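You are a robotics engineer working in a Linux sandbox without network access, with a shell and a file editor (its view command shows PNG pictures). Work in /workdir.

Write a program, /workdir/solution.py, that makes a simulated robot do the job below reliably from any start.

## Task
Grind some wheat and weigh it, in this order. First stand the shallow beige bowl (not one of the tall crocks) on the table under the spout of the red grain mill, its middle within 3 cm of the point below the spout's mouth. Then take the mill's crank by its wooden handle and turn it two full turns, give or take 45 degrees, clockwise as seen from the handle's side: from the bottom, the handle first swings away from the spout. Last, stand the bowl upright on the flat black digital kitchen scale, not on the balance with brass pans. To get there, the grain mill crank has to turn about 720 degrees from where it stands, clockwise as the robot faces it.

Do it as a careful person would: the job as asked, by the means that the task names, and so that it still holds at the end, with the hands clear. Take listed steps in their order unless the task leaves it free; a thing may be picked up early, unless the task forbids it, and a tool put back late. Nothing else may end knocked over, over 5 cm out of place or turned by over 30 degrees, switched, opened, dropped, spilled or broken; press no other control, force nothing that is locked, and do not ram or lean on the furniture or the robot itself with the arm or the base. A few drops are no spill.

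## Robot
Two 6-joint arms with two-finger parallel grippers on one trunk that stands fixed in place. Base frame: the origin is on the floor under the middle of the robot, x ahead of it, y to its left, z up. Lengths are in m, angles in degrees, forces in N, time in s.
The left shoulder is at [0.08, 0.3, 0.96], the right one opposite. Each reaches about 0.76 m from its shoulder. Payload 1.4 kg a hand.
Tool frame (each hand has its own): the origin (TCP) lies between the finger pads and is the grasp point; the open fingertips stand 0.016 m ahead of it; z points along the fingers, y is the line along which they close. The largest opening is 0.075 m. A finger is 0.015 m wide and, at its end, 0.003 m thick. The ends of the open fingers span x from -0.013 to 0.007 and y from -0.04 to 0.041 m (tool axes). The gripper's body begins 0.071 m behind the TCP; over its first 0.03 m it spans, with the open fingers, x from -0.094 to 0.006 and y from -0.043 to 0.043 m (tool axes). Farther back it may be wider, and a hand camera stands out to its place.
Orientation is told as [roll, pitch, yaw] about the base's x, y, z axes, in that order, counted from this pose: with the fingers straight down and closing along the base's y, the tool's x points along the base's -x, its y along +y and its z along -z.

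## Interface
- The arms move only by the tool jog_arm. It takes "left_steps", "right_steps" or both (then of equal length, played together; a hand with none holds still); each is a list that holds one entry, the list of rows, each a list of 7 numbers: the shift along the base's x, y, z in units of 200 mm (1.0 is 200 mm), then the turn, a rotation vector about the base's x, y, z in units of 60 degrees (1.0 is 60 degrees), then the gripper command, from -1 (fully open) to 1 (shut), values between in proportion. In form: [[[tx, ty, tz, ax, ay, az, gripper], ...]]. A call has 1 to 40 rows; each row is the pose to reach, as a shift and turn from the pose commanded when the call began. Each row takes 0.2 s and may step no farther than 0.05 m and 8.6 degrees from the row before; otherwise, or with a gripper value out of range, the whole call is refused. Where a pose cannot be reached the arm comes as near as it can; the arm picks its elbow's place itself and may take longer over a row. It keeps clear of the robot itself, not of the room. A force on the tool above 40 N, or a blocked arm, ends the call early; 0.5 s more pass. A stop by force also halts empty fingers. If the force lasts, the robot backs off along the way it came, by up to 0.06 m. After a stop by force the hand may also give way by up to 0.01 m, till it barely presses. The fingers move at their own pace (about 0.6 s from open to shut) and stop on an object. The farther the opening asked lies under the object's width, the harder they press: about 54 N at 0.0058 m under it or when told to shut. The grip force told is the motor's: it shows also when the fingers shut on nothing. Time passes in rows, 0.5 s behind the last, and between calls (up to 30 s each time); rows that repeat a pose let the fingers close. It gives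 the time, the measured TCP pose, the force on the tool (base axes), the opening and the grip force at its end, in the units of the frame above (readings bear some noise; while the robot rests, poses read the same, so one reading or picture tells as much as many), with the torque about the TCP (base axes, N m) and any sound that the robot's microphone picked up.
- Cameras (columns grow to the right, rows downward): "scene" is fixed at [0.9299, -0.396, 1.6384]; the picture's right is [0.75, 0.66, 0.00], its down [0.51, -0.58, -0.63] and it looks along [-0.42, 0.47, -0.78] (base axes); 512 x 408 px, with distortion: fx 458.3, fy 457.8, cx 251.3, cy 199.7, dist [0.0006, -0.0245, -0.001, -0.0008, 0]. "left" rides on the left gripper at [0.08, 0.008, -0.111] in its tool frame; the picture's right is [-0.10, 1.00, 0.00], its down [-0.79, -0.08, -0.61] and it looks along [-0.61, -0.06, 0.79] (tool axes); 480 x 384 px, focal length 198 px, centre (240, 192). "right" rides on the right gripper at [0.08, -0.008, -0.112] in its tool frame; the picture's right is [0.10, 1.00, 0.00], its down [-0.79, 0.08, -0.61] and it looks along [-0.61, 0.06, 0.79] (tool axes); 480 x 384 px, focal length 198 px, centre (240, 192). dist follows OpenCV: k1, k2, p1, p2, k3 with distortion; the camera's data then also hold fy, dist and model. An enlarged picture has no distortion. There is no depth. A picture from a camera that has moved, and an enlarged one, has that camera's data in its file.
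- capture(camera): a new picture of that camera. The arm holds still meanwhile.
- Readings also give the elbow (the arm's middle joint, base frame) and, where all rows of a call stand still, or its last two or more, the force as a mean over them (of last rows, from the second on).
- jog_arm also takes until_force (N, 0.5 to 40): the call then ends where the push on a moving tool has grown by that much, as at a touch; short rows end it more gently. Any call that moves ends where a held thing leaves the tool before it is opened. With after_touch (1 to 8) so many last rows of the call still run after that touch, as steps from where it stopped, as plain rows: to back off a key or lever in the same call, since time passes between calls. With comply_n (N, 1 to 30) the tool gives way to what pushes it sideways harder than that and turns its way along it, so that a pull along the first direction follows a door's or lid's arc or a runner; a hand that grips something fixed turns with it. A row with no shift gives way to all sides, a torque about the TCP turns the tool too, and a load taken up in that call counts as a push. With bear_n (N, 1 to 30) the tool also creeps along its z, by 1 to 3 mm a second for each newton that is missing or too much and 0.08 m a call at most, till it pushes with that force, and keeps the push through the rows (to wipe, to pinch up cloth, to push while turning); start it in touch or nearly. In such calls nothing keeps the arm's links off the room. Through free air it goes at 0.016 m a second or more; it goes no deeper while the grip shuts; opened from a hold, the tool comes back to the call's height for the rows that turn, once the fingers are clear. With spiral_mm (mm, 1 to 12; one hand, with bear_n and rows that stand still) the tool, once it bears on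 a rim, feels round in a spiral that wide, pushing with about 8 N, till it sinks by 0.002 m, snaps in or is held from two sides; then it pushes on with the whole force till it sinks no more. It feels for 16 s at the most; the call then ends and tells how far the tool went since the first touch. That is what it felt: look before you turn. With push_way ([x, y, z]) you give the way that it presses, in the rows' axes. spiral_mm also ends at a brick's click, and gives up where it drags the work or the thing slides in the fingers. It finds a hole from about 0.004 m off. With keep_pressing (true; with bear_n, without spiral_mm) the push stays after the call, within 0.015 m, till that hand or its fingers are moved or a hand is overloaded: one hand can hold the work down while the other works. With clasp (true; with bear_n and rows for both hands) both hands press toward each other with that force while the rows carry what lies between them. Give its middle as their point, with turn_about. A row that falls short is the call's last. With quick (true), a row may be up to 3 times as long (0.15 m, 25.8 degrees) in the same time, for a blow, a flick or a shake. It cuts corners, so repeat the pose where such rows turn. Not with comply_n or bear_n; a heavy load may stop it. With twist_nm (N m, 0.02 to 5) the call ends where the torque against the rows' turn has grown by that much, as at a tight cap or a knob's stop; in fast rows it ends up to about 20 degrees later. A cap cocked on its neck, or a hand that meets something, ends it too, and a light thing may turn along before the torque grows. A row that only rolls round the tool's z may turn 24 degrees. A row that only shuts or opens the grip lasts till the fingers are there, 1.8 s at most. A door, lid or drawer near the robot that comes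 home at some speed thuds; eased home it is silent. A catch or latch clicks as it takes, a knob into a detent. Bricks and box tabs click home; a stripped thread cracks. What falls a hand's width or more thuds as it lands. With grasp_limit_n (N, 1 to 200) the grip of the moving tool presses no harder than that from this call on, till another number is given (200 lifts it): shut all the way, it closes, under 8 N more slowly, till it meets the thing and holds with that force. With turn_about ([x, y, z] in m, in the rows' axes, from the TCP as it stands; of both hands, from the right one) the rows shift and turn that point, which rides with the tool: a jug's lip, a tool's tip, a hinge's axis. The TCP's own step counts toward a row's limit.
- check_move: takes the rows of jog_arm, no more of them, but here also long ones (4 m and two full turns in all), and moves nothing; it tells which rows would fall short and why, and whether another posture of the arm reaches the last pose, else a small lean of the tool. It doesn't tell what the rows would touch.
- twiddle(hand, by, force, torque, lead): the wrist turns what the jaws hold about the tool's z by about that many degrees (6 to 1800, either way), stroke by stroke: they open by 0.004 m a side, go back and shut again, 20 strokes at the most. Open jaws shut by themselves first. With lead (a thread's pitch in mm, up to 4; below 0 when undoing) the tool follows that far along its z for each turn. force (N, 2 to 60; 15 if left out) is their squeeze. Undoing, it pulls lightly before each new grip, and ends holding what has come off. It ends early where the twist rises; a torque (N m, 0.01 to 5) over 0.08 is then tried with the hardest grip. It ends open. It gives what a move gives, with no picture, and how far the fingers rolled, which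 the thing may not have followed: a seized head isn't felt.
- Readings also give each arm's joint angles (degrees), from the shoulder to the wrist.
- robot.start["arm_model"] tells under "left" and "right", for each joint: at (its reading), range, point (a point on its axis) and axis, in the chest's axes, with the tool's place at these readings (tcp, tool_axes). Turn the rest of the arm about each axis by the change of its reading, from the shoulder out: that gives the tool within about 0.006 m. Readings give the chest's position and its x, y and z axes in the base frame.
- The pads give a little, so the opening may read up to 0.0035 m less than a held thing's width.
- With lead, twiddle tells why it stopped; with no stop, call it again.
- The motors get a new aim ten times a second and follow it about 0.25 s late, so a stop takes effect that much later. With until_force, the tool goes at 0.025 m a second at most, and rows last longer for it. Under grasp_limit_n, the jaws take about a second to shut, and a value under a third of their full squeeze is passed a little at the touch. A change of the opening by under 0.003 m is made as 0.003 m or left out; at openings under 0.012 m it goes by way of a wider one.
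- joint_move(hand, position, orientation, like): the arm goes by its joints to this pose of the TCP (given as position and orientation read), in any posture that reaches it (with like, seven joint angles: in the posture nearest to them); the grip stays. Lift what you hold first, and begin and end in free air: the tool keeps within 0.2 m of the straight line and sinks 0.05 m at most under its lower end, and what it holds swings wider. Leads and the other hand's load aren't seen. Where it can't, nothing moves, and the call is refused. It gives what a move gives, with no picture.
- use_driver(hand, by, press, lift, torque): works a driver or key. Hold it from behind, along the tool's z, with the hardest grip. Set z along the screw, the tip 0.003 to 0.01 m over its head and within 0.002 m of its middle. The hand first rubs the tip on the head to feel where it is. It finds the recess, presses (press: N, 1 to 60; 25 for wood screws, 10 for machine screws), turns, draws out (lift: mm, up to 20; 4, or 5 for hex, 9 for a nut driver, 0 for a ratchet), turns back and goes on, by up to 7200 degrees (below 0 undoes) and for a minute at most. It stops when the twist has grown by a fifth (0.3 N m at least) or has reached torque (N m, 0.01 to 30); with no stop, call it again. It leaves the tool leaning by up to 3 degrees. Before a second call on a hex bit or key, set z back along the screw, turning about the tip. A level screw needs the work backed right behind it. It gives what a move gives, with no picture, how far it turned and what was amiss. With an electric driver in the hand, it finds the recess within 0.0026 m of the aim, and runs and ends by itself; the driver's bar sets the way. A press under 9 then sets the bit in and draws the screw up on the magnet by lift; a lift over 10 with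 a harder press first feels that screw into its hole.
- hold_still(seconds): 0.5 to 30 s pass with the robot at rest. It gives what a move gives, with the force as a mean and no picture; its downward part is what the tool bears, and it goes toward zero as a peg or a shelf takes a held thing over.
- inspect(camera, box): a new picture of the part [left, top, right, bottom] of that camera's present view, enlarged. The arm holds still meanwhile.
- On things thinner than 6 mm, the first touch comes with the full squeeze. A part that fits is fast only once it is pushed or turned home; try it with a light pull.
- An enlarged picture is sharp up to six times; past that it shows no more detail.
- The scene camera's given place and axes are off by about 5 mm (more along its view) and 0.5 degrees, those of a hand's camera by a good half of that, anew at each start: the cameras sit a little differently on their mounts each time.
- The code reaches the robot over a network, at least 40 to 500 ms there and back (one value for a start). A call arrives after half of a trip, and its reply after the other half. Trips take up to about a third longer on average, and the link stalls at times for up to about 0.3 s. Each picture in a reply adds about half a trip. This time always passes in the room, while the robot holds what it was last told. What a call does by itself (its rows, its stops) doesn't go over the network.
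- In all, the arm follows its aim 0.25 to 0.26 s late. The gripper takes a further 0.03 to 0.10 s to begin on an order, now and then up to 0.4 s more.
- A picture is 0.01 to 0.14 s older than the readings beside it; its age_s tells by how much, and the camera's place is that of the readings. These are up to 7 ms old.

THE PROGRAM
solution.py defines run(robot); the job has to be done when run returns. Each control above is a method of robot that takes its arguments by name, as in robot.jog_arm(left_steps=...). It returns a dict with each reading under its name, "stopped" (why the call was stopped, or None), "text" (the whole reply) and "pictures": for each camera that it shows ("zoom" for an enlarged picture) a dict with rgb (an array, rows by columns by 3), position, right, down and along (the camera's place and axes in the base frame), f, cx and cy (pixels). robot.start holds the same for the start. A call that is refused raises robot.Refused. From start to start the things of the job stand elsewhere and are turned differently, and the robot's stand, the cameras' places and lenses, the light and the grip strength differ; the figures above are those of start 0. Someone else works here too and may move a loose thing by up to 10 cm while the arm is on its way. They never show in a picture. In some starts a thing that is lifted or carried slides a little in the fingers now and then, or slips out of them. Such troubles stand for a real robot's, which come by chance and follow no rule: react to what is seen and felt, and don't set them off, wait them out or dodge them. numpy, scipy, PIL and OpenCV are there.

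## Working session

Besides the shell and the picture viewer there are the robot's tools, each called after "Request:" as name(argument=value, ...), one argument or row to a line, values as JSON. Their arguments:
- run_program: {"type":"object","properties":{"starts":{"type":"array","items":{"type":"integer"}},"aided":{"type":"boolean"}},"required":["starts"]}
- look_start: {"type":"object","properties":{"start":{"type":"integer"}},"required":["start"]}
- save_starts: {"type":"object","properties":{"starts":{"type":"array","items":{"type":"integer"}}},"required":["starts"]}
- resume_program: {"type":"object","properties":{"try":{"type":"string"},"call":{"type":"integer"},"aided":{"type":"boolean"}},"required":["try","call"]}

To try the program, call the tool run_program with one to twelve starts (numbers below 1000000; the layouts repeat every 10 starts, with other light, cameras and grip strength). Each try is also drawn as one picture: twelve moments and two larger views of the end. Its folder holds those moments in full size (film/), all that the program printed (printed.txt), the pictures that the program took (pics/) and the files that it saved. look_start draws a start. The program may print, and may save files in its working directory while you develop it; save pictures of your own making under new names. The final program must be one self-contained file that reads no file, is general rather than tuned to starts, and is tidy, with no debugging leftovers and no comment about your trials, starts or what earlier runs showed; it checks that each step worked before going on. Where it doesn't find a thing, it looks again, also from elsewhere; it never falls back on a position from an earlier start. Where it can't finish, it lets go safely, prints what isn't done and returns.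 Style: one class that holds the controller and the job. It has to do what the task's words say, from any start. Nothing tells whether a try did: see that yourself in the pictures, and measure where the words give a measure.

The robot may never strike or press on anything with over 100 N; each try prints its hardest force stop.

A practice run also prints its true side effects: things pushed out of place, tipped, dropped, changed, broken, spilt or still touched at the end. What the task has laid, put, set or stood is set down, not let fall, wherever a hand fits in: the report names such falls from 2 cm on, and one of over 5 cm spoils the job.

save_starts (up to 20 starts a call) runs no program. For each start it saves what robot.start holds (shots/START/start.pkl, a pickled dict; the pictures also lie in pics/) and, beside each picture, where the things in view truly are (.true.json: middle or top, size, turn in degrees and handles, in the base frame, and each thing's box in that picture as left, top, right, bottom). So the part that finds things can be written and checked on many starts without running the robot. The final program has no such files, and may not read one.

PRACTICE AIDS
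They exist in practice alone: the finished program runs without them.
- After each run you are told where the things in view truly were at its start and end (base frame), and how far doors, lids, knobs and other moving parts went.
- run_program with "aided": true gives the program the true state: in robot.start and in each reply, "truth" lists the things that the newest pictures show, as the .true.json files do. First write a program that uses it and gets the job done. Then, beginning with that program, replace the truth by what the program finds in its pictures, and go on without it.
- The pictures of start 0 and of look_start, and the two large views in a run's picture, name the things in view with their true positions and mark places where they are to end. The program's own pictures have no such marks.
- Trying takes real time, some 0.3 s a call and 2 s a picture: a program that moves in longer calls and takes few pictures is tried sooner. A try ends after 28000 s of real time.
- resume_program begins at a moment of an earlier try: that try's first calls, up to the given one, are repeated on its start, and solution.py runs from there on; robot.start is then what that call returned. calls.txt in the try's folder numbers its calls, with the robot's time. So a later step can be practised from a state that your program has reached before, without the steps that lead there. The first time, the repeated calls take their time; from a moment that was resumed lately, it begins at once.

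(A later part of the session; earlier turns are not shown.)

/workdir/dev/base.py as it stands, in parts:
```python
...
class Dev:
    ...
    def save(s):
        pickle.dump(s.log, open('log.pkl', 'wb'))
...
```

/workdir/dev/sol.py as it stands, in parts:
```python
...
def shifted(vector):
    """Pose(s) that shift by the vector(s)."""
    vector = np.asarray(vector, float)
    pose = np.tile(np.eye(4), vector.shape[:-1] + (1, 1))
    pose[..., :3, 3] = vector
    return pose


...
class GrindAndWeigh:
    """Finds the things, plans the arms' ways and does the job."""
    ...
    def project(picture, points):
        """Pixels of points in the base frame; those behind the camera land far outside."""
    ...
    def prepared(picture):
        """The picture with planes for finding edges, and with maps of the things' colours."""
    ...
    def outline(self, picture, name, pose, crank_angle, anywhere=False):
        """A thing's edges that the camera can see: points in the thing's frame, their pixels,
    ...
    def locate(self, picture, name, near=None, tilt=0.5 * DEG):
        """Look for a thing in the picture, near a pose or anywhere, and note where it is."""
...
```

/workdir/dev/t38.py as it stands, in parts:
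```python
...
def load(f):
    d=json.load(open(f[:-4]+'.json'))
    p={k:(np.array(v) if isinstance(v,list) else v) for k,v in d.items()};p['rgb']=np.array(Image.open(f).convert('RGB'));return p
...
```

```bash
cd /workdir; cat solution.py | sed -n 520,900p
```

```text
                picture, name, stepped(guess, step, about), self.crank_angle + start)
            if share < 0.25:
                return 0.0, step
            distance, strength = self.find_edges(picture, pixels, normals, reach)
            found = pixels + normals * distance[:, None]
            match = np.mean((abs(distance) < 1.3) & (strength > 0.045))

            def misfit(trial):
                cranked = carried(turned(AHEAD, trial[6] - start), points)
                moved = np.where(moving[:, None], cranked, points)
                drawn = self.project(picture, carried(stepped(guess, trial, about), moved))
                miss = ((drawn - found) * normals).sum(1) / max(1.0, reach / 3)
                tamed = np.sign(miss) * np.sqrt(np.log1p(miss ** 2))
                return np.r_[0.7 * tamed * np.minimum(strength / 0.08, 1), trial / spread]

            step = least_squares(misfit, step, x_scale=spread, max_nfev=5).x
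        return match, step

    def on_table(self, points):
        """Whether points lie over the table, to whose corner the mill is clamped."""
        inward = local(self.things["mill"], points)
        return (inward[..., 0] > 0.03) & (inward[..., 0] < TABLE_DEPTH) & (inward[..., 1] < 0.03)

    def mill_overlaps(self, picture, poses):
        """How well the mill's red parts, drawn at each pose, cover what is red in the picture."""
        parts = [corners(*MILL_CLAMP[0])] + [cone_points(cone) for cone in MILL + CRANK[3:]]
        red = [1] + [int(cone not in (MILL_CAP, HOPPER)) for cone in MILL] + [1] * 3
        middles = np.array([part.mean(0) for part in parts])
        bounds = np.cumsum([0] + [len(part) for part in parts])
        drawings = self.project(picture, carried(poses, np.concatenate(parts)))
        overlaps = []
        for pose, pixels in zip(poses, drawings):
            canvas = np.zeros_like(picture["mill"])
            distances = np.linalg.norm(middles - local(pose, picture["position"]), axis=1)
            for k in np.argsort(-distances):
                self.paint(canvas, pixels[bounds[k]:bounds[k + 1]], red[k])
            overlaps.append(np.vdot(canvas, picture["mill"]) - 0.5 * cv2.countNonZero(canvas))
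        return np.array(overlaps)

    def colour_score(self, picture, name, poses):
        """How much more of its colour there is within a thing at each pose than around it.

        The bowl may cover a part of the scale, and it is lighter than the table."""
        inside, outside = (self.project(picture, carried(poses, probes)) for probes in PROBES[name])
        within, around = (self.sample(picture[name], pixels).mean(-1)
                          for pixels in (inside, outside))
        if name == "scale" and "bowl" in self.things:
            cover = np.zeros_like(picture[name])
            self.paint(cover, self.project(picture, carried(self.things["bowl"], BOWL_SURFACE)), 1)
            within = within / (1 - 0.75 * self.sample(cover, inside).mean(-1))
        if name == "bowl":
            light, ground = (np.median(self.sample(picture["planes"], pixels)[..., 0], -1)
                             for pixels in (inside, outside))
            return (within - around) * ramp(light - ground, -0.05, 0.08)
        return within - around

    def guesses(self, picture, name):
        """A few upright poses within reach at which the picture has the thing's colours."""
        height = TABLE_HEIGHT + AXLE_HEIGHT * (name == "mill")
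        yaws = {"mill": range(-100, 101, 8), "bowl": [0], "scale": range(0, 180, 10)}[name]
        places = np.mgrid[0:1.1:0.008, -1.1:1.1:0.008, height:height + 1].reshape(3, -1).T
        places = places[np.hypot(places[:, 0] - 0.06, abs(places[:, 1]) - 0.3) < 1.0]
        if name != "mill":
            places = places[self.on_table(places)]
        nearby = cv2.dilate(picture[name], np.ones((25, 25)))
        middles = self.project(picture, places + PROBES[name][0].mean(0) * UP)
        places = places[self.sample(nearby, middles) > 0.7]
        if len(places) == 0:
            return []
        poses = shifted(places) @ turned(UP, np.array(yaws) * DEG)[:, None]
        scores = np.array([self.colour_score(picture, name, row) for row in poses])
        poses = poses.reshape(-1, 4, 4)[np.argsort(-scores, axis=None)[:1200]]
        if name == "mill":
            poses = poses[np.argsort(-self.mill_overlaps(picture, poses))]
        guesses = []
        while len(guesses) < 5 and len(poses):
            guesses.append(poses[0])
            poses = poses[(np.linalg.norm(poses[:, :3, 3] - poses[0, :3, 3], axis=1) > 0.025)
                          | (poses[:, :3, 0] @ poses[0, :3, 0] < np.cos(12 * DEG))]
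        return guesses

    def floor_below(self, places):
        """The height of what a bowl would stand on at these places: the scale or the table."""
        if "scale" not in self.things:
            return TABLE_HEIGHT
        over = (abs(local(self.things["scale"], places))[..., :2] < SCALE_CORNER[:2]).all(-1)
        return TABLE_HEIGHT + SCALE_CORNER[2] * over

    def by_display(self, picture, scale):
        """The scale's pose with x toward its pale display, or None if neither end shows one."""
        both = scale @ turned(UP, np.array([0, np.pi]))
        paleness = picture["planes"] @ np.float32([1, -2, 0])
        ends, body = (self.sample(paleness, self.project(picture, points)) for points in
                      (carried(both, SCALE_DISPLAY), carried(scale, PROBES["scale"][0])))
        contrast = np.median(ends, 1) - np.median(body[body != 0])
        return both[contrast.argmax()] if contrast.max() > 0.28 else None

    def locate(self, picture, name, near=None, tilt=0.5 * DEG):
        """Look for a thing in the picture, near a pose or anywhere, and note where it is."""
        tilt, needed = (max(tilt, 3 * DEG), 0.8) if "hand" in picture else (tilt, 0.7)
        spread = np.array([0.02, 0.02, 0.015, tilt, tilt, 10 * DEG, 2 * DEG])
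        best, pose, rise = 0, None, 0
        for guess in self.guesses(picture, name) if near is None else [near]:
            match, step = self.fit(picture, name, guess, spread)
            fitted = stepped(guess, step) if match > needed and abs(step[2]) < 0.05 else None
            if fitted is not None and name == "scale" and near is None:
                fitted = self.by_display(picture, fitted)
            colour = 0 if fitted is None else self.colour_score(picture, name, fitted)
            if colour > 0.15 and match + colour > best:
                best, pose, rise = match + colour, fitted, step[2]
        if pose is None:
            return False
        place, sight = pose[:3, 3], pose[:3, 3] - picture["position"]
        heading = turned(UP, np.arctan2(pose[1, 0], pose[0, 0]))
        if name == "mill":
            self.scene_shift = self.scene_shift - rise * UP * ("hand" not in picture)
            pose = shifted(place - rise * UP) @ heading
        elif name == "scale":
            pose = shifted(place + sight * (TABLE_HEIGHT - place[2]) / sight[2]) @ heading
        elif pose[2, 2] > np.cos(8 * DEG):
            pose = shifted(place + sight * (self.floor_below(place) - place[2]) / sight[2])
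        self.things[name] = pose
        return True

    def crank_match(self, picture, mill, angle):
        """How many more of the crank's edges are in the picture at this angle than are missing."""
        _, pixels, normals, moving, _ = self.outline(picture, "mill", mill, angle)
        if not moving.any():
            return 0
        distance, strength = self.find_edges(picture, pixels[moving], normals[moving], 3)
        return (2 * np.exp(-0.5 * (distance / 1.5) ** 2) * ramp(strength, 0.03, 0.08) - 0.8).sum()

    def rough_steps(self, picture, name, spread):
        """A few different steps from a thing's expected pose that roughly line up its outline."""
        pose, eye = self.things[name], picture["position"]
        points, _, normals, moving, _ = self.outline(
            picture, name, pose, self.crank_angle, anywhere=True)
        points, normals = carried(pose, points[~moving][::2]) - eye, normals[~moving][::2]
        layers = np.dstack([picture[name], picture["planes"]])
        steps, noise = np.zeros((1, 6)), 1.2 * spread
        for width in (6, 5, 4, 3, 2.5):
            planes = cv2.GaussianBlur(layers, (0, 0), width / 2.5)
            steps = np.resize(steps, (2400, 6)) + noise * self.random.normal(size=(2400, 6))
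            moves = shifted(eye + steps[:, :3]) @ turned(steps[:, 3:])
            pixels = self.project(picture, carried(moves, points))
            contrast = (self.sample(planes, pixels - width * normals)
                        - self.sample(planes, pixels + width * normals))
            sharpness = np.minimum(np.linalg.norm(contrast[..., 1:], axis=-1), 0.2)
            in_view = self.sample(1 - picture["gripper"], pixels)
            evidence = (in_view * (contrast[..., 0] + 2 * sharpness - 0.25)).mean(1)
            best = np.argsort(0.003 * ((steps / spread) ** 2).sum(1) - evidence)[:120]
            steps, pixels, noise = steps[best], pixels[best], 0.055 * width * spread
        chosen = []
        while len(chosen) < 3 and len(steps):
            chosen.append(np.r_[steps[0], 0])
            apart = np.linalg.norm(pixels - pixels[0], axis=-1).mean(1) > 4
            steps, pixels = steps[apart], pixels[apart]
        return chosen

    def measure(self, picture, name, doubt):
        """Fit a thing near where the hand's camera should see it: the match and the step."""
        pose, eye = self.things[name], picture["position"]
        spread = doubt * np.array([0.015, 0.015, 0.012, 3 * DEG, 3 * DEG, 3 * DEG, 30 * DEG])
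        fits = []
        for step in self.rough_steps(picture, name, spread[:6]):
            fits.append(self.fit(picture, name, pose, spread, eye, step))
            step = fits[-1][1].copy()
            if name == "mill":
                step[6] = self.crank_turn(picture, stepped(pose, step, eye))
            fits.append(self.fit(picture, name, pose, spread, eye, step))
        return max(fits, key=lambda fit: fit[0] - 0.003 * ((fit[1] / spread) ** 2).sum())

    def crank_turn(self, picture, mill):
        """How far the picture shows the crank turned from its last known angle."""
        return max(np.arange(-60, 61, 3) * DEG, key=lambda turn: (
            self.crank_match(picture, mill, self.crank_angle + turn) - 12 * turn ** 2))

    def correct(self, hand, name, doubt=1.0):
        """Look at a thing with the hand's camera and learn from it where the hand truly is."""
        picture = self.picture(hand)
        match, step = self.measure(picture, name, doubt)
        read = self.read_pose(hand)
        seen = stepped(self.things[name], step, picture["position"])
        true = self.things[name] @ np.linalg.inv(seen) @ self.truly(hand, read)
        shift = shifted(true[:3, 3] - read[:3, 3])
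        if match < 0.63 or np.linalg.norm(shift[:3, 3]) > 0.045:
            return False
        self.looked.add(hand)
        self.crank_angle += step[6]
        self.error[hand] = shift, np.linalg.inv(shift @ read) @ true
        return True

    # ------------------------------------------------------------------ room to move

    def room(self, points, ignore=()):
        """How far points are from the robot's trunk, the furniture and the things."""
        gaps = [box_gap(points, *box) for box in TRUNK]
        if "mill" in self.things:
            inward = local(self.things["mill"], points)
            crank = [] if "crank" in ignore else placed(turned(AHEAD, self.crank_angle), CRANK)
            table = [] if "table" in ignore else [TABLE]
            boxes = MILL_CLAMP + SURROUNDINGS + self.beyond_scale + table
            gaps += [cone_gap(inward, MILL + crank)] + [box_gap(inward, *box) for box in boxes]
        if "scale" in self.things and "scale" not in ignore:
            gaps.append(box_gap(local(self.things["scale"], points), -SCALE_CORNER, SCALE_CORNER))
        if "bowl" in self.things and "bowl" not in ignore:
            gaps.append(cone_gap(local(self.things["bowl"], points), BOWL_BULK))
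        return np.min(gaps, 0)

    def clearance(self, hand, joints, opening, ignore=()):
        """The arm's balls, and how far the centre of each is from the room and its own shoulder."""
        centres, radii = self.balls(hand, joints, opening)
        gaps = self.room(centres, ignore)
        own = cone_gap(centres[..., :-6, :] * [1, SIDES[hand], 1], SHOULDER)
        gaps[..., :-6] = np.minimum(gaps[..., :-6], own)
        return centres, radii, gaps

    def ease(self, hand, poses, opening, ignore=()):
        """How easily the hand reaches each pose: 1 with room to spare, 0 or less not at all.

        A pose just beyond reach keeps a little ease, for the cameras may have misjudged it."""
        joints, slack = self.inverse(hand, self.as_read(hand, poses))
        margin = np.minimum(joints - JOINT_LOW, JOINT_HIGH - joints).min(-1)
        reach = np.maximum(slack / 0.025, (slack + 0.015) / 0.18)
        ease = np.clip(np.minimum(margin / (15 * DEG), reach), -1, 1)
        centres, radii, gaps = self.clearance(hand, joints[ease > 0], opening, ignore)
        gaps = np.minimum(gaps, box_gap(centres * [1, -SIDES[hand], 1], *PARKED_ARM)) - radii
        ease[ease > 0] = np.minimum(ease[ease > 0], gaps.min(-1) / 0.03)
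        return ease

    def route(self, hand, goal):
        """Joint angles along a way to the goal that keeps clear of everything, or None."""
        others, their_radii = self.present_balls(OTHER[hand])

        def survey(joints):
            centres, radii, gaps = self.clearance(hand, joints, self.opening[hand])
            apart = cdist(centres.reshape(-1, 3), others) - their_radii - 0.02
            return centres, np.minimum(gaps, apart.min(1).reshape(gaps.shape)) - radii

        ends = np.array([self.read_joints(hand), goal])
        end_centres, end_gaps = survey(ends)

        def free(joints):
            centres, gaps = survey(joints)
            gone = np.linalg.norm(centres[:, None] - end_centres, axis=-1)
            return (gaps > np.minimum(0.04, (end_gaps + 0.25 * gone).min(1)) - 0.004).all(1)

        for count in (0, 300, 900):
            parts = np.clip(self.random.uniform(-0.4, 1.4, (count, 1)), 0, 1)
            noise = self.random.normal(size=(count, 6)) * self.random.uniform(0.05, 0.7, (count, 1))
            nodes = np.clip(ends[0] + parts * (goal - ends[0]) + noise,
                            JOINT_LOW + 3 * DEG, JOINT_HIGH - 3 * DEG)
            way = self.shortest_way(np.r_[ends, nodes[free(nodes)]], free)
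            if way is not None:
                return way
        return None

    @staticmethod
    def shortest_way(nodes, free):
        """A free way from the first posture to the second, by way of the others, or None."""
        def leg(a, b):
            length = np.linalg.norm((nodes[b] - nodes[a]) * JOINT_LEVER)
            return np.linspace(nodes[a], nodes[b], int(length / 0.015) + 2)

        costs = cdist(nodes * JOINT_LEVER, nodes * JOINT_LEVER) ** 1.6 + 1e-9
        checked = np.zeros(costs.shape, bool)
        for _ in range(150):
            total, before = dijkstra(costs, indices=1, return_predecessors=True)
            if np.isinf(total[0]):
                break
            chain = [0]
            while chain[-1] != 1:
                chain.append(before[chain[-1]])
            for a, b in zip(chain, chain[1:]):
                if not checked[a, b] and not free(leg(a, b)).all():
                    costs[a, b] = costs[b, a] = np.inf
                checked[a, b] = checked[b, a] = True
            if np.isfinite(costs[chain[:-1], chain[1:]]).all():
                way = []
                while len(chain) > 1:
                    skip = next(k for k in range(len(chain) - 1, 0, -1)
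                                if k == 1 or free(leg(chain[0], chain[k])).all())
                    way.append(leg(chain[0], chain[skip]))
                    chain = chain[skip:]
                return np.concatenate(way)
        return None

    # ------------------------------------------------------------------ moving

    def play(self, hand, poses, pace=0.02):
        """Aim the hand at these poses, as read, one after another. False if it was stopped."""
        self.parked.discard(hand)
        grip = 1 - 2 * self.opening[hand] / WIDE_OPEN
        way = [self.aim[hand]]
        for pose in poses:
            start, step = way[-1], difference(way[-1], pose)
            shift, turn = np.linalg.norm(step.reshape(2, 3), axis=1)
            count = int(max(shift / pace, turn / (7 * DEG))) + 1
            way += [stepped(start, step * (k + 1) / count) for k in range(count)]
        for first in range(1, len(way), 24):
            part = way[first:first + 24]
            rows = [(difference(self.aim[hand], pose) / ROW_UNITS).tolist() + [grip]
                    for pose in part]
            self.reading = self.robot.jog_arm(**{hand + "_steps": [rows]})
            self.aim[hand] = part[-1]
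            if self.reading["stopped"] or any("out of reach" in key for key in self.reading):
                self.aim[hand], self.lead[hand] = self.read_pose(hand), np.zeros(6)
                return False
        return True

    def move(self, hand, poses, pace=0.02):
        """Lead the hand through true poses, or as near to them as it reaches.

        Each joint is aimed ahead on its way by about as much as friction holds it back."""
        poses = self.as_read(hand, np.array(poses))
        steps = np.diff(self.inverse(hand, poses)[0], axis=0, prepend=[self.read_joints(hand)])
        joints = self.inverse(hand, np.array([stepped(pose, self.lead[hand]) for pose in poses]))[0]
        joints += JOINT_FRICTION * np.clip(steps / (0.15 * DEG), -1, 1)
        aims = self.forward(hand, np.clip(joints, JOINT_LOW, JOINT_HIGH))[0]
        return self.play(hand, aims, pace)

    def whereabouts(self, hand):
        return self.truly(hand, self.read_pose(hand))

    def settle(self, hand, pose, within=0.004):
        """Aim past a true pose by as much as the soft joints fall short of it. False if
        the hand stays far off, or if something holds the empty hand aside."""
        for attempt in range(4):
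            miss = difference(self.read_pose(hand), self.as_read(hand, pose))
            far = max(np.linalg.norm(miss[:3]), 0.1 * np.linalg.norm(miss[3:]))
            strain = np.linalg.norm(difference(self.read_pose(hand), self.aim[hand])[:2])
            if far > 0.035 or self.opening[hand] > 0 and strain > 0.018:
                return False
            if far < within or attempt == 3:
                return far < 0.012
            self.lead[hand] = self.lead[hand] + 0.8 * miss
            if not self.move(hand, [pose]):
                return False

    def relax(self, hand):
        """Aim at where the hand is, so that it pushes on nothing."""
        self.lead[hand] = np.zeros(6)
        self.play(hand, [self.read_pose(hand)])

    def grip(self, hand, opening):
        self.opening[hand] = opening
        self.play(hand, [self.aim[hand]])

    def travel(self, hand, joints):
        """Take the empty hand through free air to a posture."""
        way = self.route(hand, joints)
        self.lead[hand] = np.zeros(6)
        return way is not None and self.play(hand, self.forward(hand, way[1:])[0], pace=0.03)

    def go(self, hand, pose, opening):
        """Take the empty hand to a true pose, with the other one out of the way."""
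        self.park(OTHER[hand])
        if self.opening[hand] != opening:
            self.grip(hand, opening)
        return self.travel(hand, self.inverse(hand, self.as_read(hand, pose))[0])

    def park(self, hand):
        """Fold the arm up at its own side, where it hides least from the scene camera."""
        if hand in self.parked:
            return
        centres, radii = self.balls(hand, PARKING, WIDE_OPEN)
        costs = 0.2 * PARKING[:, 0] - 30 * np.minimum((self.room(centres) - radii).min(1), 0.06)
        if "mill" in self.things:
            places = [self.place("mill")] + [pose[:3, 3] for pose in self.things.values()]
            points = np.concatenate([place + ring(0.09, 0.02, 8) for place in places])
            eye = self.robot.start["pictures"]["scene"]["position"]
            costs += [5 * shadowed(points, eye, balls, radii + 0.02).mean() for balls in centres]
        if any(self.travel(hand, joints) for joints in PARKING[np.argsort(costs)[:3]]):
            self.parked.add(hand)

    # ------------------------------------------------------------------ finding the things

    def spot(self, picture, name):
        """Look for a thing where it last was, then anywhere, and for a bowl that lies aslant."""
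        return (name in self.things and self.locate(picture, name, self.things[name])
                or self.locate(picture, name)
```

```bash
cd /workdir; cat solution.py | sed -n 900,1260p; cat dev/t38.py; ls runs | tail -30
```

```text
                or self.locate(picture, name)
                or name == "bowl" and self.locate(picture, name, tilt=12 * DEG))

    def find(self, *names):
        """Find things with the scene camera, again with the arms folded, then with the hands'."""
        missing = list(names)
        views = [("scene", None)] * 2 + [(hand, joints) for joints in LOOKOUTS for hand in SIDES]
        for index, (camera, joints) in enumerate(views):
            for hand in SIDES if index else ():
                if hand != camera:
                    self.park(hand)
            if joints is not None and not self.travel(camera, joints):
                continue
            picture = self.picture(camera)
            missing = [name for name in missing if not self.spot(picture, name)]
            if not missing:
                return
        raise RuntimeError("the " + missing[0] + " is nowhere to be seen")

    def stays(self, name, within=0.02):
        """False if the scene camera shows that a loose thing is no longer where it was."""
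        before = self.things[name]
        if self.spot(self.picture("scene"), name):
            if np.linalg.norm(difference(before, self.things[name])[:3]) > within:
                return False
        self.things[name] = before
        return True

    # ------------------------------------------------------------------ the bowl

    def bowl_way(self, end):
        """Poses of the bowl from where it is to a place: low, but higher by the scale."""
        places = np.linspace(self.things["bowl"][:3, 3], end, 24)
        gaps = box_gap(local(self.things["scale"], places), -SCALE_CORNER, SCALE_CORNER)
        places[:, 2] = TABLE_HEIGHT + CARRYING_HEIGHT + 0.015 * ramp(gaps, 0.1, 0.06)
        return np.r_[[self.things["bowl"]], shifted(places), [shifted(end)]]

    def pinch_ease(self, hand, bowl, tipping=0.0):
        """The ease of the pinches of a standing bowl up to some tipping, with coming and going."""
        poses = bowl @ PINCHES[TIPPINGS <= tipping]
        ease = np.minimum(*(self.ease(hand, near, PINCH_OPENING, ["bowl"])
                            for near in (poses, off_the_rim(poses))))
        return np.minimum(ease, ease * TIPPING_EASE[:len(ease)])

    def needed_tipping(self):
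        """The tipping of the easiest pinch of the bowl where it stands."""
        eases = [self.pinch_ease(hand, self.things["bowl"], np.inf) for hand in SIDES]
        return TIPPINGS[np.max(eases, 0).argmax()]

    def plan_carry(self, hand, way, tipping=0.0, held=None):
        """The least ease on a way, and the best pinch at each of its poses, after a held one."""
        count = np.count_nonzero(TIPPINGS <= tipping)
        ease = self.ease(hand, way[:, None] @ PINCHES_ALOFT[:count], 0.01, ["bowl"])
        ease = np.minimum(ease, ease * TIPPING_EASE[:count])
        upright = self.pinch_ease(hand, way[-1])
        ease[-1] = np.r_[upright, np.full(count - len(upright), -1)]
        if held is None:
            ease[0] = self.pinch_ease(hand, way[0], tipping)
        whim = self.random.uniform(0.88, 1, PINCH_GRID[1])[STYLES[:count]]
        costs = np.exp(-6 * ease * whim)
        total, choices = 8 * costs[-1], []
        for index in reversed(range(len(way) - 1)):
            changes = 1 if index in (0, len(way) - 2) else len(PINCH_CHANGES)
            swivelling = 0.004 * PINCH_CHANGES[:changes, 2:] ** 2
            options = total[NEXT_PINCHES[:changes, :count]] + swivelling
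            choices.insert(0, NEXT_PINCHES[options.argmin(0), np.arange(count)])
            total = options.min(0) + costs[index] * (8 if index == 0 else 1)
        pinches = [total.argmin() if held is None else held]
        for choice in choices:
            pinches.append(choice[pinches[-1]])
        return ease[np.arange(len(way)), pinches].min(), pinches

    def stopover(self, end):
        """A free place on the table for changing the pinch or the hand on the way to the end."""
        def easiest(bowl, tipping=0.0):
            eases = np.array([self.pinch_ease(hand, bowl, tipping) for hand in SIDES])
            return eases.reshape((len(SIDES), -1) + PINCH_GRID[1:]).max((1, 3))

        start = self.things["bowl"]
        here, there = easiest(start, self.needed_tipping()), easiest(shifted(end))
        grid = np.mgrid[0.09:0.4:0.04, -0.32:-0.04:0.04, -AXLE_HEIGHT:0].reshape(3, -1).T
        places = carried(self.things["mill"], grid)
        gaps = self.room(places[:, None] + BOWL_SURFACE[::6], ["bowl", "table"])
        places = places[gaps.min(1) > 0.02]
        if len(places) == 0:
            return end
        costs = [sum(np.exp(-6 * np.minimum(between, ease).max()) for ease in (here, there))
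                 for between in map(easiest, shifted(places))]
        return places[np.argmin(costs + 0.1 * cdist(places, [start[:3, 3], end]).sum(1))]

    def face_bowl(self, hand, pose):
        """Go to a pose near the bowl and take the hand's bearings. False if the bowl has moved."""
        if not self.go(hand, pose, PINCH_OPENING) or not self.stays("bowl"):
            return False
        if self.correct(hand, "bowl"):
            return self.settle(hand, pose, 0.006)
        self.spot(self.picture(hand), "bowl")
        return False

    def holds_bowl(self, hand):
        return 0.001 < self.reading[hand + "_grip_width"] < 0.016

    def pinch(self, hand, pose, tipping):
        """Go in to a pose on the rim and shut the fingers. True if they hold the bowl's wall.

        A tipping hand has little room to either side of the wall, so it takes a second look.
        The flatter it lies, the slower and deeper it goes in."""
        tips, flatness = tipping > 20 * DEG, ramp(tipping, 35 * DEG, 56 * DEG)
        for part in (0.45, -0.12 * flatness) if tips else (0,):
            joints, slack = self.inverse(hand, self.as_read(hand, off_the_rim(pose, part)))
            near = self.truly(hand, self.forward(hand, joints)[0])
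            if slack < -0.02 - 0.01 * flatness:
                return False
            if not self.move(hand, [near], 0.01 / (1 + flatness)) or not self.settle(hand, near):
                return False
            if part > 0 and not self.correct(hand, "bowl", doubt=0.25):
                return False
        if tips:
            self.tip_in(hand, flatness * JOINT_SAG)
        else:
            self.grip(hand, 0)
        return self.holds_bowl(hand)

    def tip_in(self, hand, sag):
        """Shut the fingers by degrees while the inner one bears on the rim, so that the bowl
        tips into the grip and isn't squeezed out. Then be ready for its weight."""
        joints, pose = self.read_joints(hand), self.read_pose(hand)
        for opening, bearing in TIPPING_IN:
            self.opening[hand] = opening
            self.play(hand, [self.forward(hand, joints + bearing * sag)[0]])
        self.lead[hand] = difference(pose, self.forward(hand, joints - sag)[0])

    def hover(self, hand, poses, aloft):
        """Carry the bowl through the poses, after lifting it unless the pinch has done that.
        False if that was stopped or the bowl is lost."""
        self.lead[hand][2] = max(self.lead[hand][2], DROOP)
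        for part in np.split(poses, [len(poses) // 2] if aloft else [1, len(poses) // 2]):
            if not self.move(hand, part, pace=0.01) or not self.holds_bowl(hand):
                return False
            self.settle(hand, part[-1])
        return self.holds_bowl(hand)

    def set_down(self, hand):
        """Lower the carried bowl till it stands, and take the load off the arm."""
        floor = self.floor_below(self.things["bowl"][:3, 3])
        descent = self.whereabouts(hand)[2, 3] - floor - PINCH_HEIGHT
        self.play(hand, [shifted(-descent * UP) @ self.read_pose(hand)], pace=0.005)
        self.relax(hand)

    def deliver(self, hand, way, pinches, goal):
        """Carry the held bowl along the way and stand it at the end. Before letting go, make up
        for any slide in the fingers. Follow a scale that has moved, or else take the bowl back."""
        slide = np.eye(4)
        for _ in range(4):
            poses = way @ PINCHES_ALOFT[pinches] @ slide
            if not self.hover(hand, poses[1:-1], aloft=TIPPINGS[pinches[0]] > 45 * DEG):
                apart = (poses - self.whereabouts(hand))[:, :3, 3]
                self.things["bowl"] = way[np.linalg.norm(apart, axis=1).argmin()]
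                break
            self.things["bowl"] = way[-2]
            moved = goal == "scale" and not self.stays("scale")
            if not moved:
                self.set_down(hand)
                self.things["bowl"] = way[-1]
                if (goal is None or not self.holds_bowl(hand)
                        or not self.locate(self.picture("scene"), "bowl", way[-1])
                        or self.bowl_stands(goal, 0.7)):
                    return
            pinch = self.things["bowl"] @ PINCHES[pinches[-1]]
            slide = np.linalg.inv(pinch) @ self.whereabouts(hand)
            onward = self.bowl_way(self.place(goal))
            ease, following = self.plan_carry(hand, onward, held=pinches[-1])
            if ease > 0.1:
                way, pinches = onward, following
            elif moved:
                way, pinches, goal = way[::-1], pinches[::-1], None
            else:
                return
        if self.holds_bowl(hand):
            self.set_down(hand)

    def carry_bowl(self, hand, way, pinches, goal):
        """Pinch the bowl's wall, take the bowl along the way and let go."""
        first = way[0] @ PINCHES[pinches[0]]
        if self.face_bowl(hand, off_the_rim(first)):
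            if self.pinch(hand, first, TIPPINGS[pinches[0]]):
                self.deliver(hand, way, pinches, goal)
            self.grip(hand, PINCH_OPENING)
            self.move(hand, [off_the_rim(self.whereabouts(hand))], pace=0.01)

    def place(self, goal):
        """The place below the mill's spout, or the middle of the scale's pan."""
        return carried(self.things[goal], PLACES[goal])

    def bowl_stands(self, goal, leniency):
        bowl = self.things["bowl"]
        miss = np.linalg.norm(bowl[:3, 3] - self.place(goal))
        return miss < leniency * TOLERANCES[goal] and bowl[2, 2] > np.cos(DEG)

    def doubt_distance(self):
        """The scene camera may put the bowl a little beyond reach when it is not. Suppose so
        until the nearer hand's own camera has had a look."""
        bowl = self.things["bowl"]
        slack, hand = max((self.inverse(hand, bowl @ PINCHES)[1].max(), hand) for hand in SIDES)
        if -0.035 < slack < 0 and hand not in self.looked:
            toward = unit((bowl[:3, 3] - SHOULDER_JOINT * [1, SIDES[hand], 1]) * [1, 1, 0])
            self.error[hand] = shifted(-slack * toward), np.eye(4)

    def best_carry(self, end):
        """The ease of carrying the bowl to a place with the better hand, and how to do it."""
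        way, tipping = self.bowl_way(end), self.needed_tipping()
        (ease, pinches), hand = max((self.plan_carry(hand, way, tipping), hand) for hand in SIDES)
        return ease, (hand, way, pinches)

    def bring_bowl(self, goal):
        """Stand the bowl at the goal, again till it is seen there with the hands away."""
        relays = 0
        for attempt in range(12):
            self.find("bowl", "scale")
            if self.bowl_stands(goal, 1 + 0.07 * attempt):
                return
            self.doubt_distance()
            ease, carry = self.best_carry(self.place(goal))
            heading = goal
            if ease < (0.25 if relays < 2 else 0.05):
                relayed, relay = self.best_carry(self.stopover(self.place(goal)))
                if relayed > max(ease, 0) and (relayed > 1.4 * ease or ease < 0.05):
                    ease, carry, heading, relays = relayed, relay, None, relays + 1
            if ease <= 0:
                raise RuntimeError("the bowl is out of reach")
            self.carry_bowl(*carry, heading)
            for hand in SIDES:
                self.park(hand)
        raise RuntimeError("the bowl could not be stood in its place")

    # ------------------------------------------------------------------ the crank

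    def plan_stroke(self, last_hand):
        """The next stroke's hand, grip and end angle, such that the rest can be done as well.

        The handle is fast on the crank, and a wrist can't follow it for a whole turn.
        Let go near the level, the crank would sink by its own weight."""
        grid = 10 * DEG
        poses = self.holding(HANDLE_GRIPS, np.arange(36)[:, None] * grid)
        held = np.array([self.ease(hand, poses, 0.026, ["crank"]) for hand in SIDES])
        free = np.min([[self.ease(hand, near, WIDE_OPEN, ["crank"]) for hand in SIDES]
                       for near in (poses, poses @ BACKED_OFF)], 0)
        dislike = [self.disliked_grips[hand] + 0.1 * (hand != last_hand) for hand in SIDES]
        final = round(FULL_TURNS / grid)
        now = min(round(self.crank_angle / grid), final - 1)
        stops = list(range(now + 1, final + 1))
        costs, strokes = {final: 0}, {}
        for start in reversed([now] + stops[:-1]):
            costs[start] = np.inf
            for end in (k for k in stops if start < k <= start + 22):
                ease = np.minimum(held[:, np.arange(start, end + 2) % 36].min(1),
                                  np.minimum(free[:, start % 36], free[:, end % 36]))
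                ease -= dislike
                side, grip = np.unravel_index(ease.argmax(), ease.shape)
                sinking = ramp(abs(np.sin(end * grid)), 0.75, 0.94)
                cost = costs[end] + 1 + 30 * np.exp(-7 * ease.max()) + 12 * sinking ** 2
                if cost < costs[start]:
                    costs[start] = cost
                    strokes[start] = list(SIDES)[side], HANDLE_GRIPS[grip], end * grid
        return strokes[now]

    def felt_angle(self, hand, near):
        """The crank's angle by the place of the hand that holds it."""
        _, y, z = local(self.things["mill"], carried(self.whereabouts(hand), HANDLE_IN_HAND))
        return near + (np.arctan2(y, -z) - near + np.pi) % (2 * np.pi) - np.pi

    def holding(self, grip, angle):
        """The hand's pose(s) with this grip of the handle when the crank is at the angle(s)."""
        return self.things["mill"] @ turned(AHEAD, angle) @ grip

    def wind(self, hand, grip, end):
        """Lead the handle round till the crank is felt to be at an angle, or doesn't follow."""
        aimed, turning = self.crank_angle, True
        while turning and self.crank_angle < end - 3 * DEG and aimed < end + 25 * DEG:
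            if aimed < end:
                target = min(end, aimed + 140 * DEG)
            else:
                target = aimed + end - self.crank_angle
            angles = np.linspace(aimed, target, int((target - aimed) / (6 * DEG)) + 2)
            turning = self.move(hand, self.holding(grip, angles[1:]))
            aimed, self.crank_angle = target, self.felt_angle(hand, (aimed + target) / 2)
            turning &= self.holds_handle(hand) and aimed - self.crank_angle < 30 * DEG

    def holds_handle(self, hand):
        return 0.017 < self.reading[hand + "_grip_width"] < 0.034

    def stroke(self, hand, grip, end):
        """Take the handle, turn the crank on to an angle, let go and look where it stands."""
        start = self.holding(grip, self.crank_angle)
        self.move(hand, [start @ BACKED_OFF])
        self.settle(hand, start @ BACKED_OFF, 0.006)
        if self.move(hand, [start], pace=0.012) and self.settle(hand, start):
            self.grip(hand, 0)
            if self.holds_handle(hand):
                self.wind(hand, grip, end)
                self.relax(hand)
            self.grip(hand, WIDE_OPEN)
        self.move(hand, [self.whereabouts(hand) @ BACKED_OFF], pace=0.012)
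        self.correct(hand, "mill")

    def grind(self):
        """Turn the crank twice round, stroke by stroke, with the bowl under the spout."""
        hand = "left"
        for _ in range(30):
            before = self.crank_angle
            if before > FULL_TURNS - 15 * DEG:
                return
            hand, grip, end = self.plan_stroke(hand)
            arrived = self.go(hand, self.holding(grip, before) @ BACKED_OFF, WIDE_OPEN)
            if not self.stays("bowl", 0.008):
                self.bring_bowl("mill")
                continue
            if arrived and self.correct(hand, "mill") and abs(self.crank_angle - before) < 12 * DEG:
                self.stroke(hand, grip, end)
            if self.crank_angle < (before + end) / 2:
                alike = np.einsum("gij,ij->g", HANDLE_GRIPS[:, :3, :3], grip[:3, :3]) > 2.7
                self.disliked_grips[hand] += 0.2 * alike
        raise RuntimeError("the crank could not be turned all the way")

    # ------------------------------------------------------------------ the job

    def look_around(self):
        self.find("mill")
        self.find("bowl", "scale")
        scale = local(self.things["mill"], carried(self.things["scale"], SCALE_SURFACE))
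        self.beyond_scale = [((0.08, -3, -2), (2, scale[:, 1].min() - 0.04, -0.04))]

    def withdraw(self):
        """Let go of whatever is held and take both hands away."""
        for hand in SIDES:
            if self.opening[hand] < PINCH_OPENING:
                if self.holds_bowl(hand):
                    self.set_down(hand)
                self.grip(hand, PINCH_OPENING)
                self.move(hand, [self.whereabouts(hand) @ BACKED_OFF], pace=0.01)
            self.park(hand)

    def work(self):
        steps = [("finding the mill, the bowl and the scale", self.look_around),
                 ("standing the bowl under the spout", lambda: self.bring_bowl("mill")),
                 ("turning the crank twice", self.grind),
                 ("standing the bowl on the scale", lambda: self.bring_bowl("scale"))]
        for index, (_, step) in enumerate(steps):
            try:
                step()
            except (RuntimeError, self.robot.Refused) as trouble:
                left_over = "; ".join(name for name, _ in steps[index:])
                print(f"Stopped: {trouble}. Not done: {left_over}.")
                self.withdraw()
                return
        print("The wheat is ground and the bowl stands on the scale.")


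def run(robot):
    GrindAndWeigh(robot).work()
import sys,glob,json,pickle,types
from PIL import Image
from sol import *
np.set_printoptions(suppress=True,precision=3)
def load(f):
    d=json.load(open(f[:-4]+'.json'))
    p={k:(np.array(v) if isinstance(v,list) else v) for k,v in d.items()};p['rgb']=np.array(Image.open(f).convert('RGB'));return p
def go(run,lo=0):
    s=int(run.split('start')[1]);lay=s%10
    j=GrindAndWeigh(types.SimpleNamespace(start=pickle.load(open(f'/workdir/shots/{lay}/start.pkl','rb'))))
    j.hidden=lambda p,pts,px: np.zeros(len(pts),bool)
    for f in sorted(glob.glob(f'/workdir/runs/{run}/pics/*_scene.png')):
        p=j.prepared(load(f))
        if 'mill' not in j.things and not j.locate(p,'mill'): continue
        p['position']=p['position']+j.scene_shift
        okb=j.spot(p,'bowl'); txt=''
        if 'scale' in j.things:
            T=j.things['scale'];sp=np.array([0.02,0.02,0.015,.5*DEG,.5*DEG,10*DEG,2*DEG]);m,st=j.fit(p,'scale',T,sp)
            txt=f"match {m:.2f} share {j.outline(p,'scale',T,0)[-1]:.2f} colour {j.colour_score(p,'scale',stepped(T,st)):.2f} step {(st[:3]*1e3).round()}"
        ok=j.spot(p,'scale')
        if int(f[-13:-10])>=lo: print(f[-13:-10],'bowl',okb and j.things['bowl'][:3,3],'scale',ok and j.things['scale'][:3,3],txt)
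if __name__=='__main__': go(sys.argv[1],int(sys.argv[2]))
036_start124
036_start129
036_start24
036_start64
037_start24
038_start24
039_start24
040_start104
040_start124
040_start24
040_start4
040_start64
041_start119
041_start129
041_start14
041_start34
041_start44
041_start54
041_start74
041_start9
042_start130
042_start131
042_start132
042_start133
042_start134
042_start135
042_start136
042_start137
042_start138
042_start139
```

```bash
cd /workdir; ls runs/042_start134 runs/042_start134/pics | grep -v json | tr '\n' ' '; for s in 130 131 132 133 134 135 136 137 138 139; do echo $s $(tail -1 runs/042_start$s/calls.txt | cut -c1-80) $(ls runs/042_start$s/pics/*.png | wc -l); done; cd dev; export OMP_NUM_THREADS=1; python t38.py 042_start134 0
```

```text
runs/042_start134: calls.txt film film.png pics printed.txt solution.py  runs/042_start134/pics: 000_left.png 000_right.png 000_scene.png 001_scene.png 002_scene.png 003_scene.png 017_scene.png 018_right.png 025_right.png 057_scene.png 064_scene.png 070_scene.png 076_scene.png 077_right.png 092_scene.png 100_scene.png 106_scene.png 107_left.png 120_left.png 125_scene.png 126_left.png 136_left.png 140_scene.png 141_left.png 151_left.png 154_scene.png 155_left.png 165_left.png 166_scene.png 176_scene.png 177_right.png 193_scene.png 196_scene.png 202_scene.png 203_scene.png 207_left.png 215_right.png 219_scene.png 220_right.png 221_right.png 226_scene.png 227_scene.png 231_left.png 239_right.png 242_scene.png 243_right.png 244_right.png 249_scene.png 250_scene.png 254_left.png 262_right.png 265_scene.png 266_right.png 267_right.png 272_scene.png 273_scene.png 277_left.png 285_right.png 288_scene.png 289_right.png 290_right.png 295_scene.png 296_scene.png 300_left.png 308_right.png 311_scene.png 312_right.png 313_right.png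 318_scene.png 319_scene.png 323_left.png 332_scene.png 333_right.png 334_right.png 339_scene.png 340_scene.png 344_left.png 353_scene.png 354_right.png 355_right.png 360_scene.png 361_scene.png 365_left.png 130 163 403.1 s capture 34
131 135 314.8 s capture 32
132 202 509.3 s capture 43
133 121 312.5 s capture 28
134 327 1031.5 s capture 83
135 123 364.1 s capture 28
136 139 347.1 s capture 29
137 150 360.5 s capture 33
138 185 543.6 s capture 39
139 159 397.9 s capture 33
000 bowl [ 0.915 -0.302  0.84 ] scale [ 0.574 -0.335  0.84 ] 
001 bowl [ 0.915 -0.302  0.84 ] scale [ 0.574 -0.336  0.84 ] match 0.77 share 1.00 colour 0.53 step [4. 6. 7.]
002 bowl [ 0.915 -0.302  0.84 ] scale [ 0.573 -0.335  0.84 ] match 0.74 share 1.00 colour 0.54 step [5. 7. 8.]
003 bowl [ 0.915 -0.302  0.84 ] scale [ 0.573 -0.335  0.84 ] match 0.73 share 1.00 colour 0.54 step [6. 8. 9.]
017 bowl [ 0.915 -0.302  0.84 ] scale False match 0.44 share 1.00 colour 0.28 step [18.  4.  8.]
057 bowl [ 0.671 -0.163  0.84 ] scale [ 0.573 -0.337  0.84 ] match 0.76 share 0.84 colour 0.54 step [ 1. -1.  1.]
064 bowl [ 0.695 -0.23   0.84 ] scale False match 0.59 share 0.79 colour 0.40 step [ 8. 12. 11.]
070 bowl [ 0.695 -0.23   0.84 ] scale [ 0.574 -0.334  0.84 ] match 0.72 share 0.79 colour 0.45 step [ 9. 14. 13.]
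076 bowl [ 0.695 -0.23   0.84 ] scale False match 0.66 share 0.79 colour 0.40 step [ 9. 12. 13.]
092 bowl [ 0.713 -0.163  0.84 ] scale False match 0.56 share 1.00 colour 0.38 step [11. 27. 23.]
100 bowl [ 0.711 -0.159  0.84 ] scale [ 0.573 -0.335  0.84 ] match 0.77 share 1.00 colour 0.53 step [5. 5. 8.]
106 bowl [ 0.711 -0.159  0.84 ] scale [ 0.574 -0.336  0.84 ] match 0.73 share 1.00 colour 0.52 step [5. 6. 7.]
125 bowl [ 0.711 -0.159  0.84 ] scale [ 0.574 -0.336  0.84 ] match 0.74 share 1.00 colour 0.53 step [4. 5. 7.]
140 bowl [ 0.711 -0.159  0.84 ] scale [ 0.573 -0.335  0.84 ] match 0.77 share 1.00 colour 0.53 step [5. 7. 8.]
154 bowl [ 0.711 -0.159  0.84 ] scale [ 0.573 -0.335  0.84 ] match 0.77 share 1.00 colour 0.52 step [5. 6. 8.]
166 bowl [ 0.711 -0.159  0.84 ] scale [ 0.574 -0.336  0.84 ] match 0.77 share 1.00 colour 0.53 step [5. 6. 7.]
176 bowl [ 0.711 -0.159  0.84 ] scale False match 0.58 share 1.00 colour 0.40 step [ 6. 19. 15.]
193 bowl [ 0.535 -0.349  0.858] scale False match 0.58 share 0.79 colour 0.35 step [ 4. 16. 10.]
196 bowl False scale False match 0.55 share 0.79 colour 0.37 step [ 7. 21. 17.]
202 bowl False scale False match 0.67 share 0.79 colour 0.33 step [5. 7. 8.]
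203 bowl False scale False match 0.57 share 0.79 colour 0.37 step [ 4. 15. 10.]
219 bowl False scale False match 0.51 share 0.79 colour 0.21 step [-3. 12. 10.]
226 bowl False scale False match 0.65 share 0.79 colour 0.33 step [5. 6. 7.]
227 bowl False scale False match 0.67 share 0.79 colour 0.32 step [5. 7. 7.]
242 bowl False scale False match 0.60 share 0.79 colour 0.31 step [10. 26. 20.]
249 bowl False scale False match 0.66 share 0.79 colour 0.33 step [5. 7. 7.]
250 bowl False scale False match 0.66 share 0.79 colour 0.33 step [5. 6. 6.]
265 bowl False scale False match 0.62 share 0.79 colour 0.30 step [11. 27. 21.]
272 bowl False scale False match 0.67 share 0.79 colour 0.33 step [5. 7. 7.]
273 bowl False scale False match 0.66 share 0.79 colour 0.32 step [5. 6. 6.]
288 bowl False scale False match 0.45 share 0.79 colour 0.26 step [-2. 13. 11.]
295 bowl False scale False match 0.69 share 0.79 colour 0.33 step [5. 7. 8.]
296 bowl False scale False match 0.68 share 0.79 colour 0.33 step [6. 8. 9.]
311 bowl False scale False match 0.58 share 0.79 colour 0.30 step [12. 29. 23.]
318 bowl False scale False match 0.54 share 0.79 colour 0.37 step [ 5. 17. 12.]
319 bowl False scale False match 0.66 share 0.79 colour 0.33 step [5. 7. 7.]
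332 bowl False scale False match 0.70 share 0.79 colour 0.32 step [6. 7. 7.]
339 bowl False scale False match 0.55 share 0.79 colour 0.37 step [ 6. 19. 14.]
340 bowl False scale False match 0.66 share 0.79 colour 0.32 step [5. 6. 6.]
353 bowl False scale False match 0.68 share 0.79 colour 0.32 step [6. 9. 9.]
360 bowl False scale False match 0.66 share 0.79 colour 0.32 step [5. 7. 7.]
361 bowl False scale False match 0.68 share 0.79 colour 0.33 step [5. 6. 7.]
```

```bash
cd /workdir/dev; export OMP_NUM_THREADS=1; cat > t39.py <<'EOF'
import sys,glob,json,pickle,types
from PIL import Image
from sol import *
from t38 import load
run='042_start134'
j=GrindAndWeigh(types.SimpleNamespace(start=pickle.load(open('/workdir/shots/4/start.pkl','rb'))))
j.hidden=lambda p,pts,px: np.zeros(len(pts),bool)
p=j.prepared(load(f'/workdir/runs/{run}/pics/002_scene.png'))
j.locate(p,'mill'); p['position']=p['position']+j.scene_shift
j.locate(p,'bowl'); j.locate(p,'scale')
print(p['position'], j.things['mill'][:3,3])
ims=[]
for n,bowl in (('002',None),('203',(0.55,-0.34,0.858))):
    p=j.prepared(load(f'/workdir/runs/{run}/pics/{n}_scene.png')); p['position']=p['position']+j.scene_shift
    if bowl: j.things['bowl']=shifted(bowl)
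    K=4
    im=cv2.resize(p['rgb'],None,fx=K,fy=K,interpolation=cv2.INTER_CUBIC)
    for name,c in (('mill',(0,255,0)),('scale',(255,255,0)),('bowl',(0,255,255))):
        for q in j.outline(p,name,j.things[name],0)[1]:
            cv2.circle(im,tuple(int(v) for v in (q+.5)*K),1,c,-1)
    c=(j.project(p,j.things['scale'][:3,3])*K).astype(int)
    ims.append(im[max(0,c[1]-380):c[1]+380,max(0,c[0]-350):c[0]+400])
Image.fromarray(np.hstack(ims)).save('/workdir/pics/o134.png')
EOF
python t39.py
```

```text
[1.034 0.275 1.559] [0.697 0.038 1.04 ]
```

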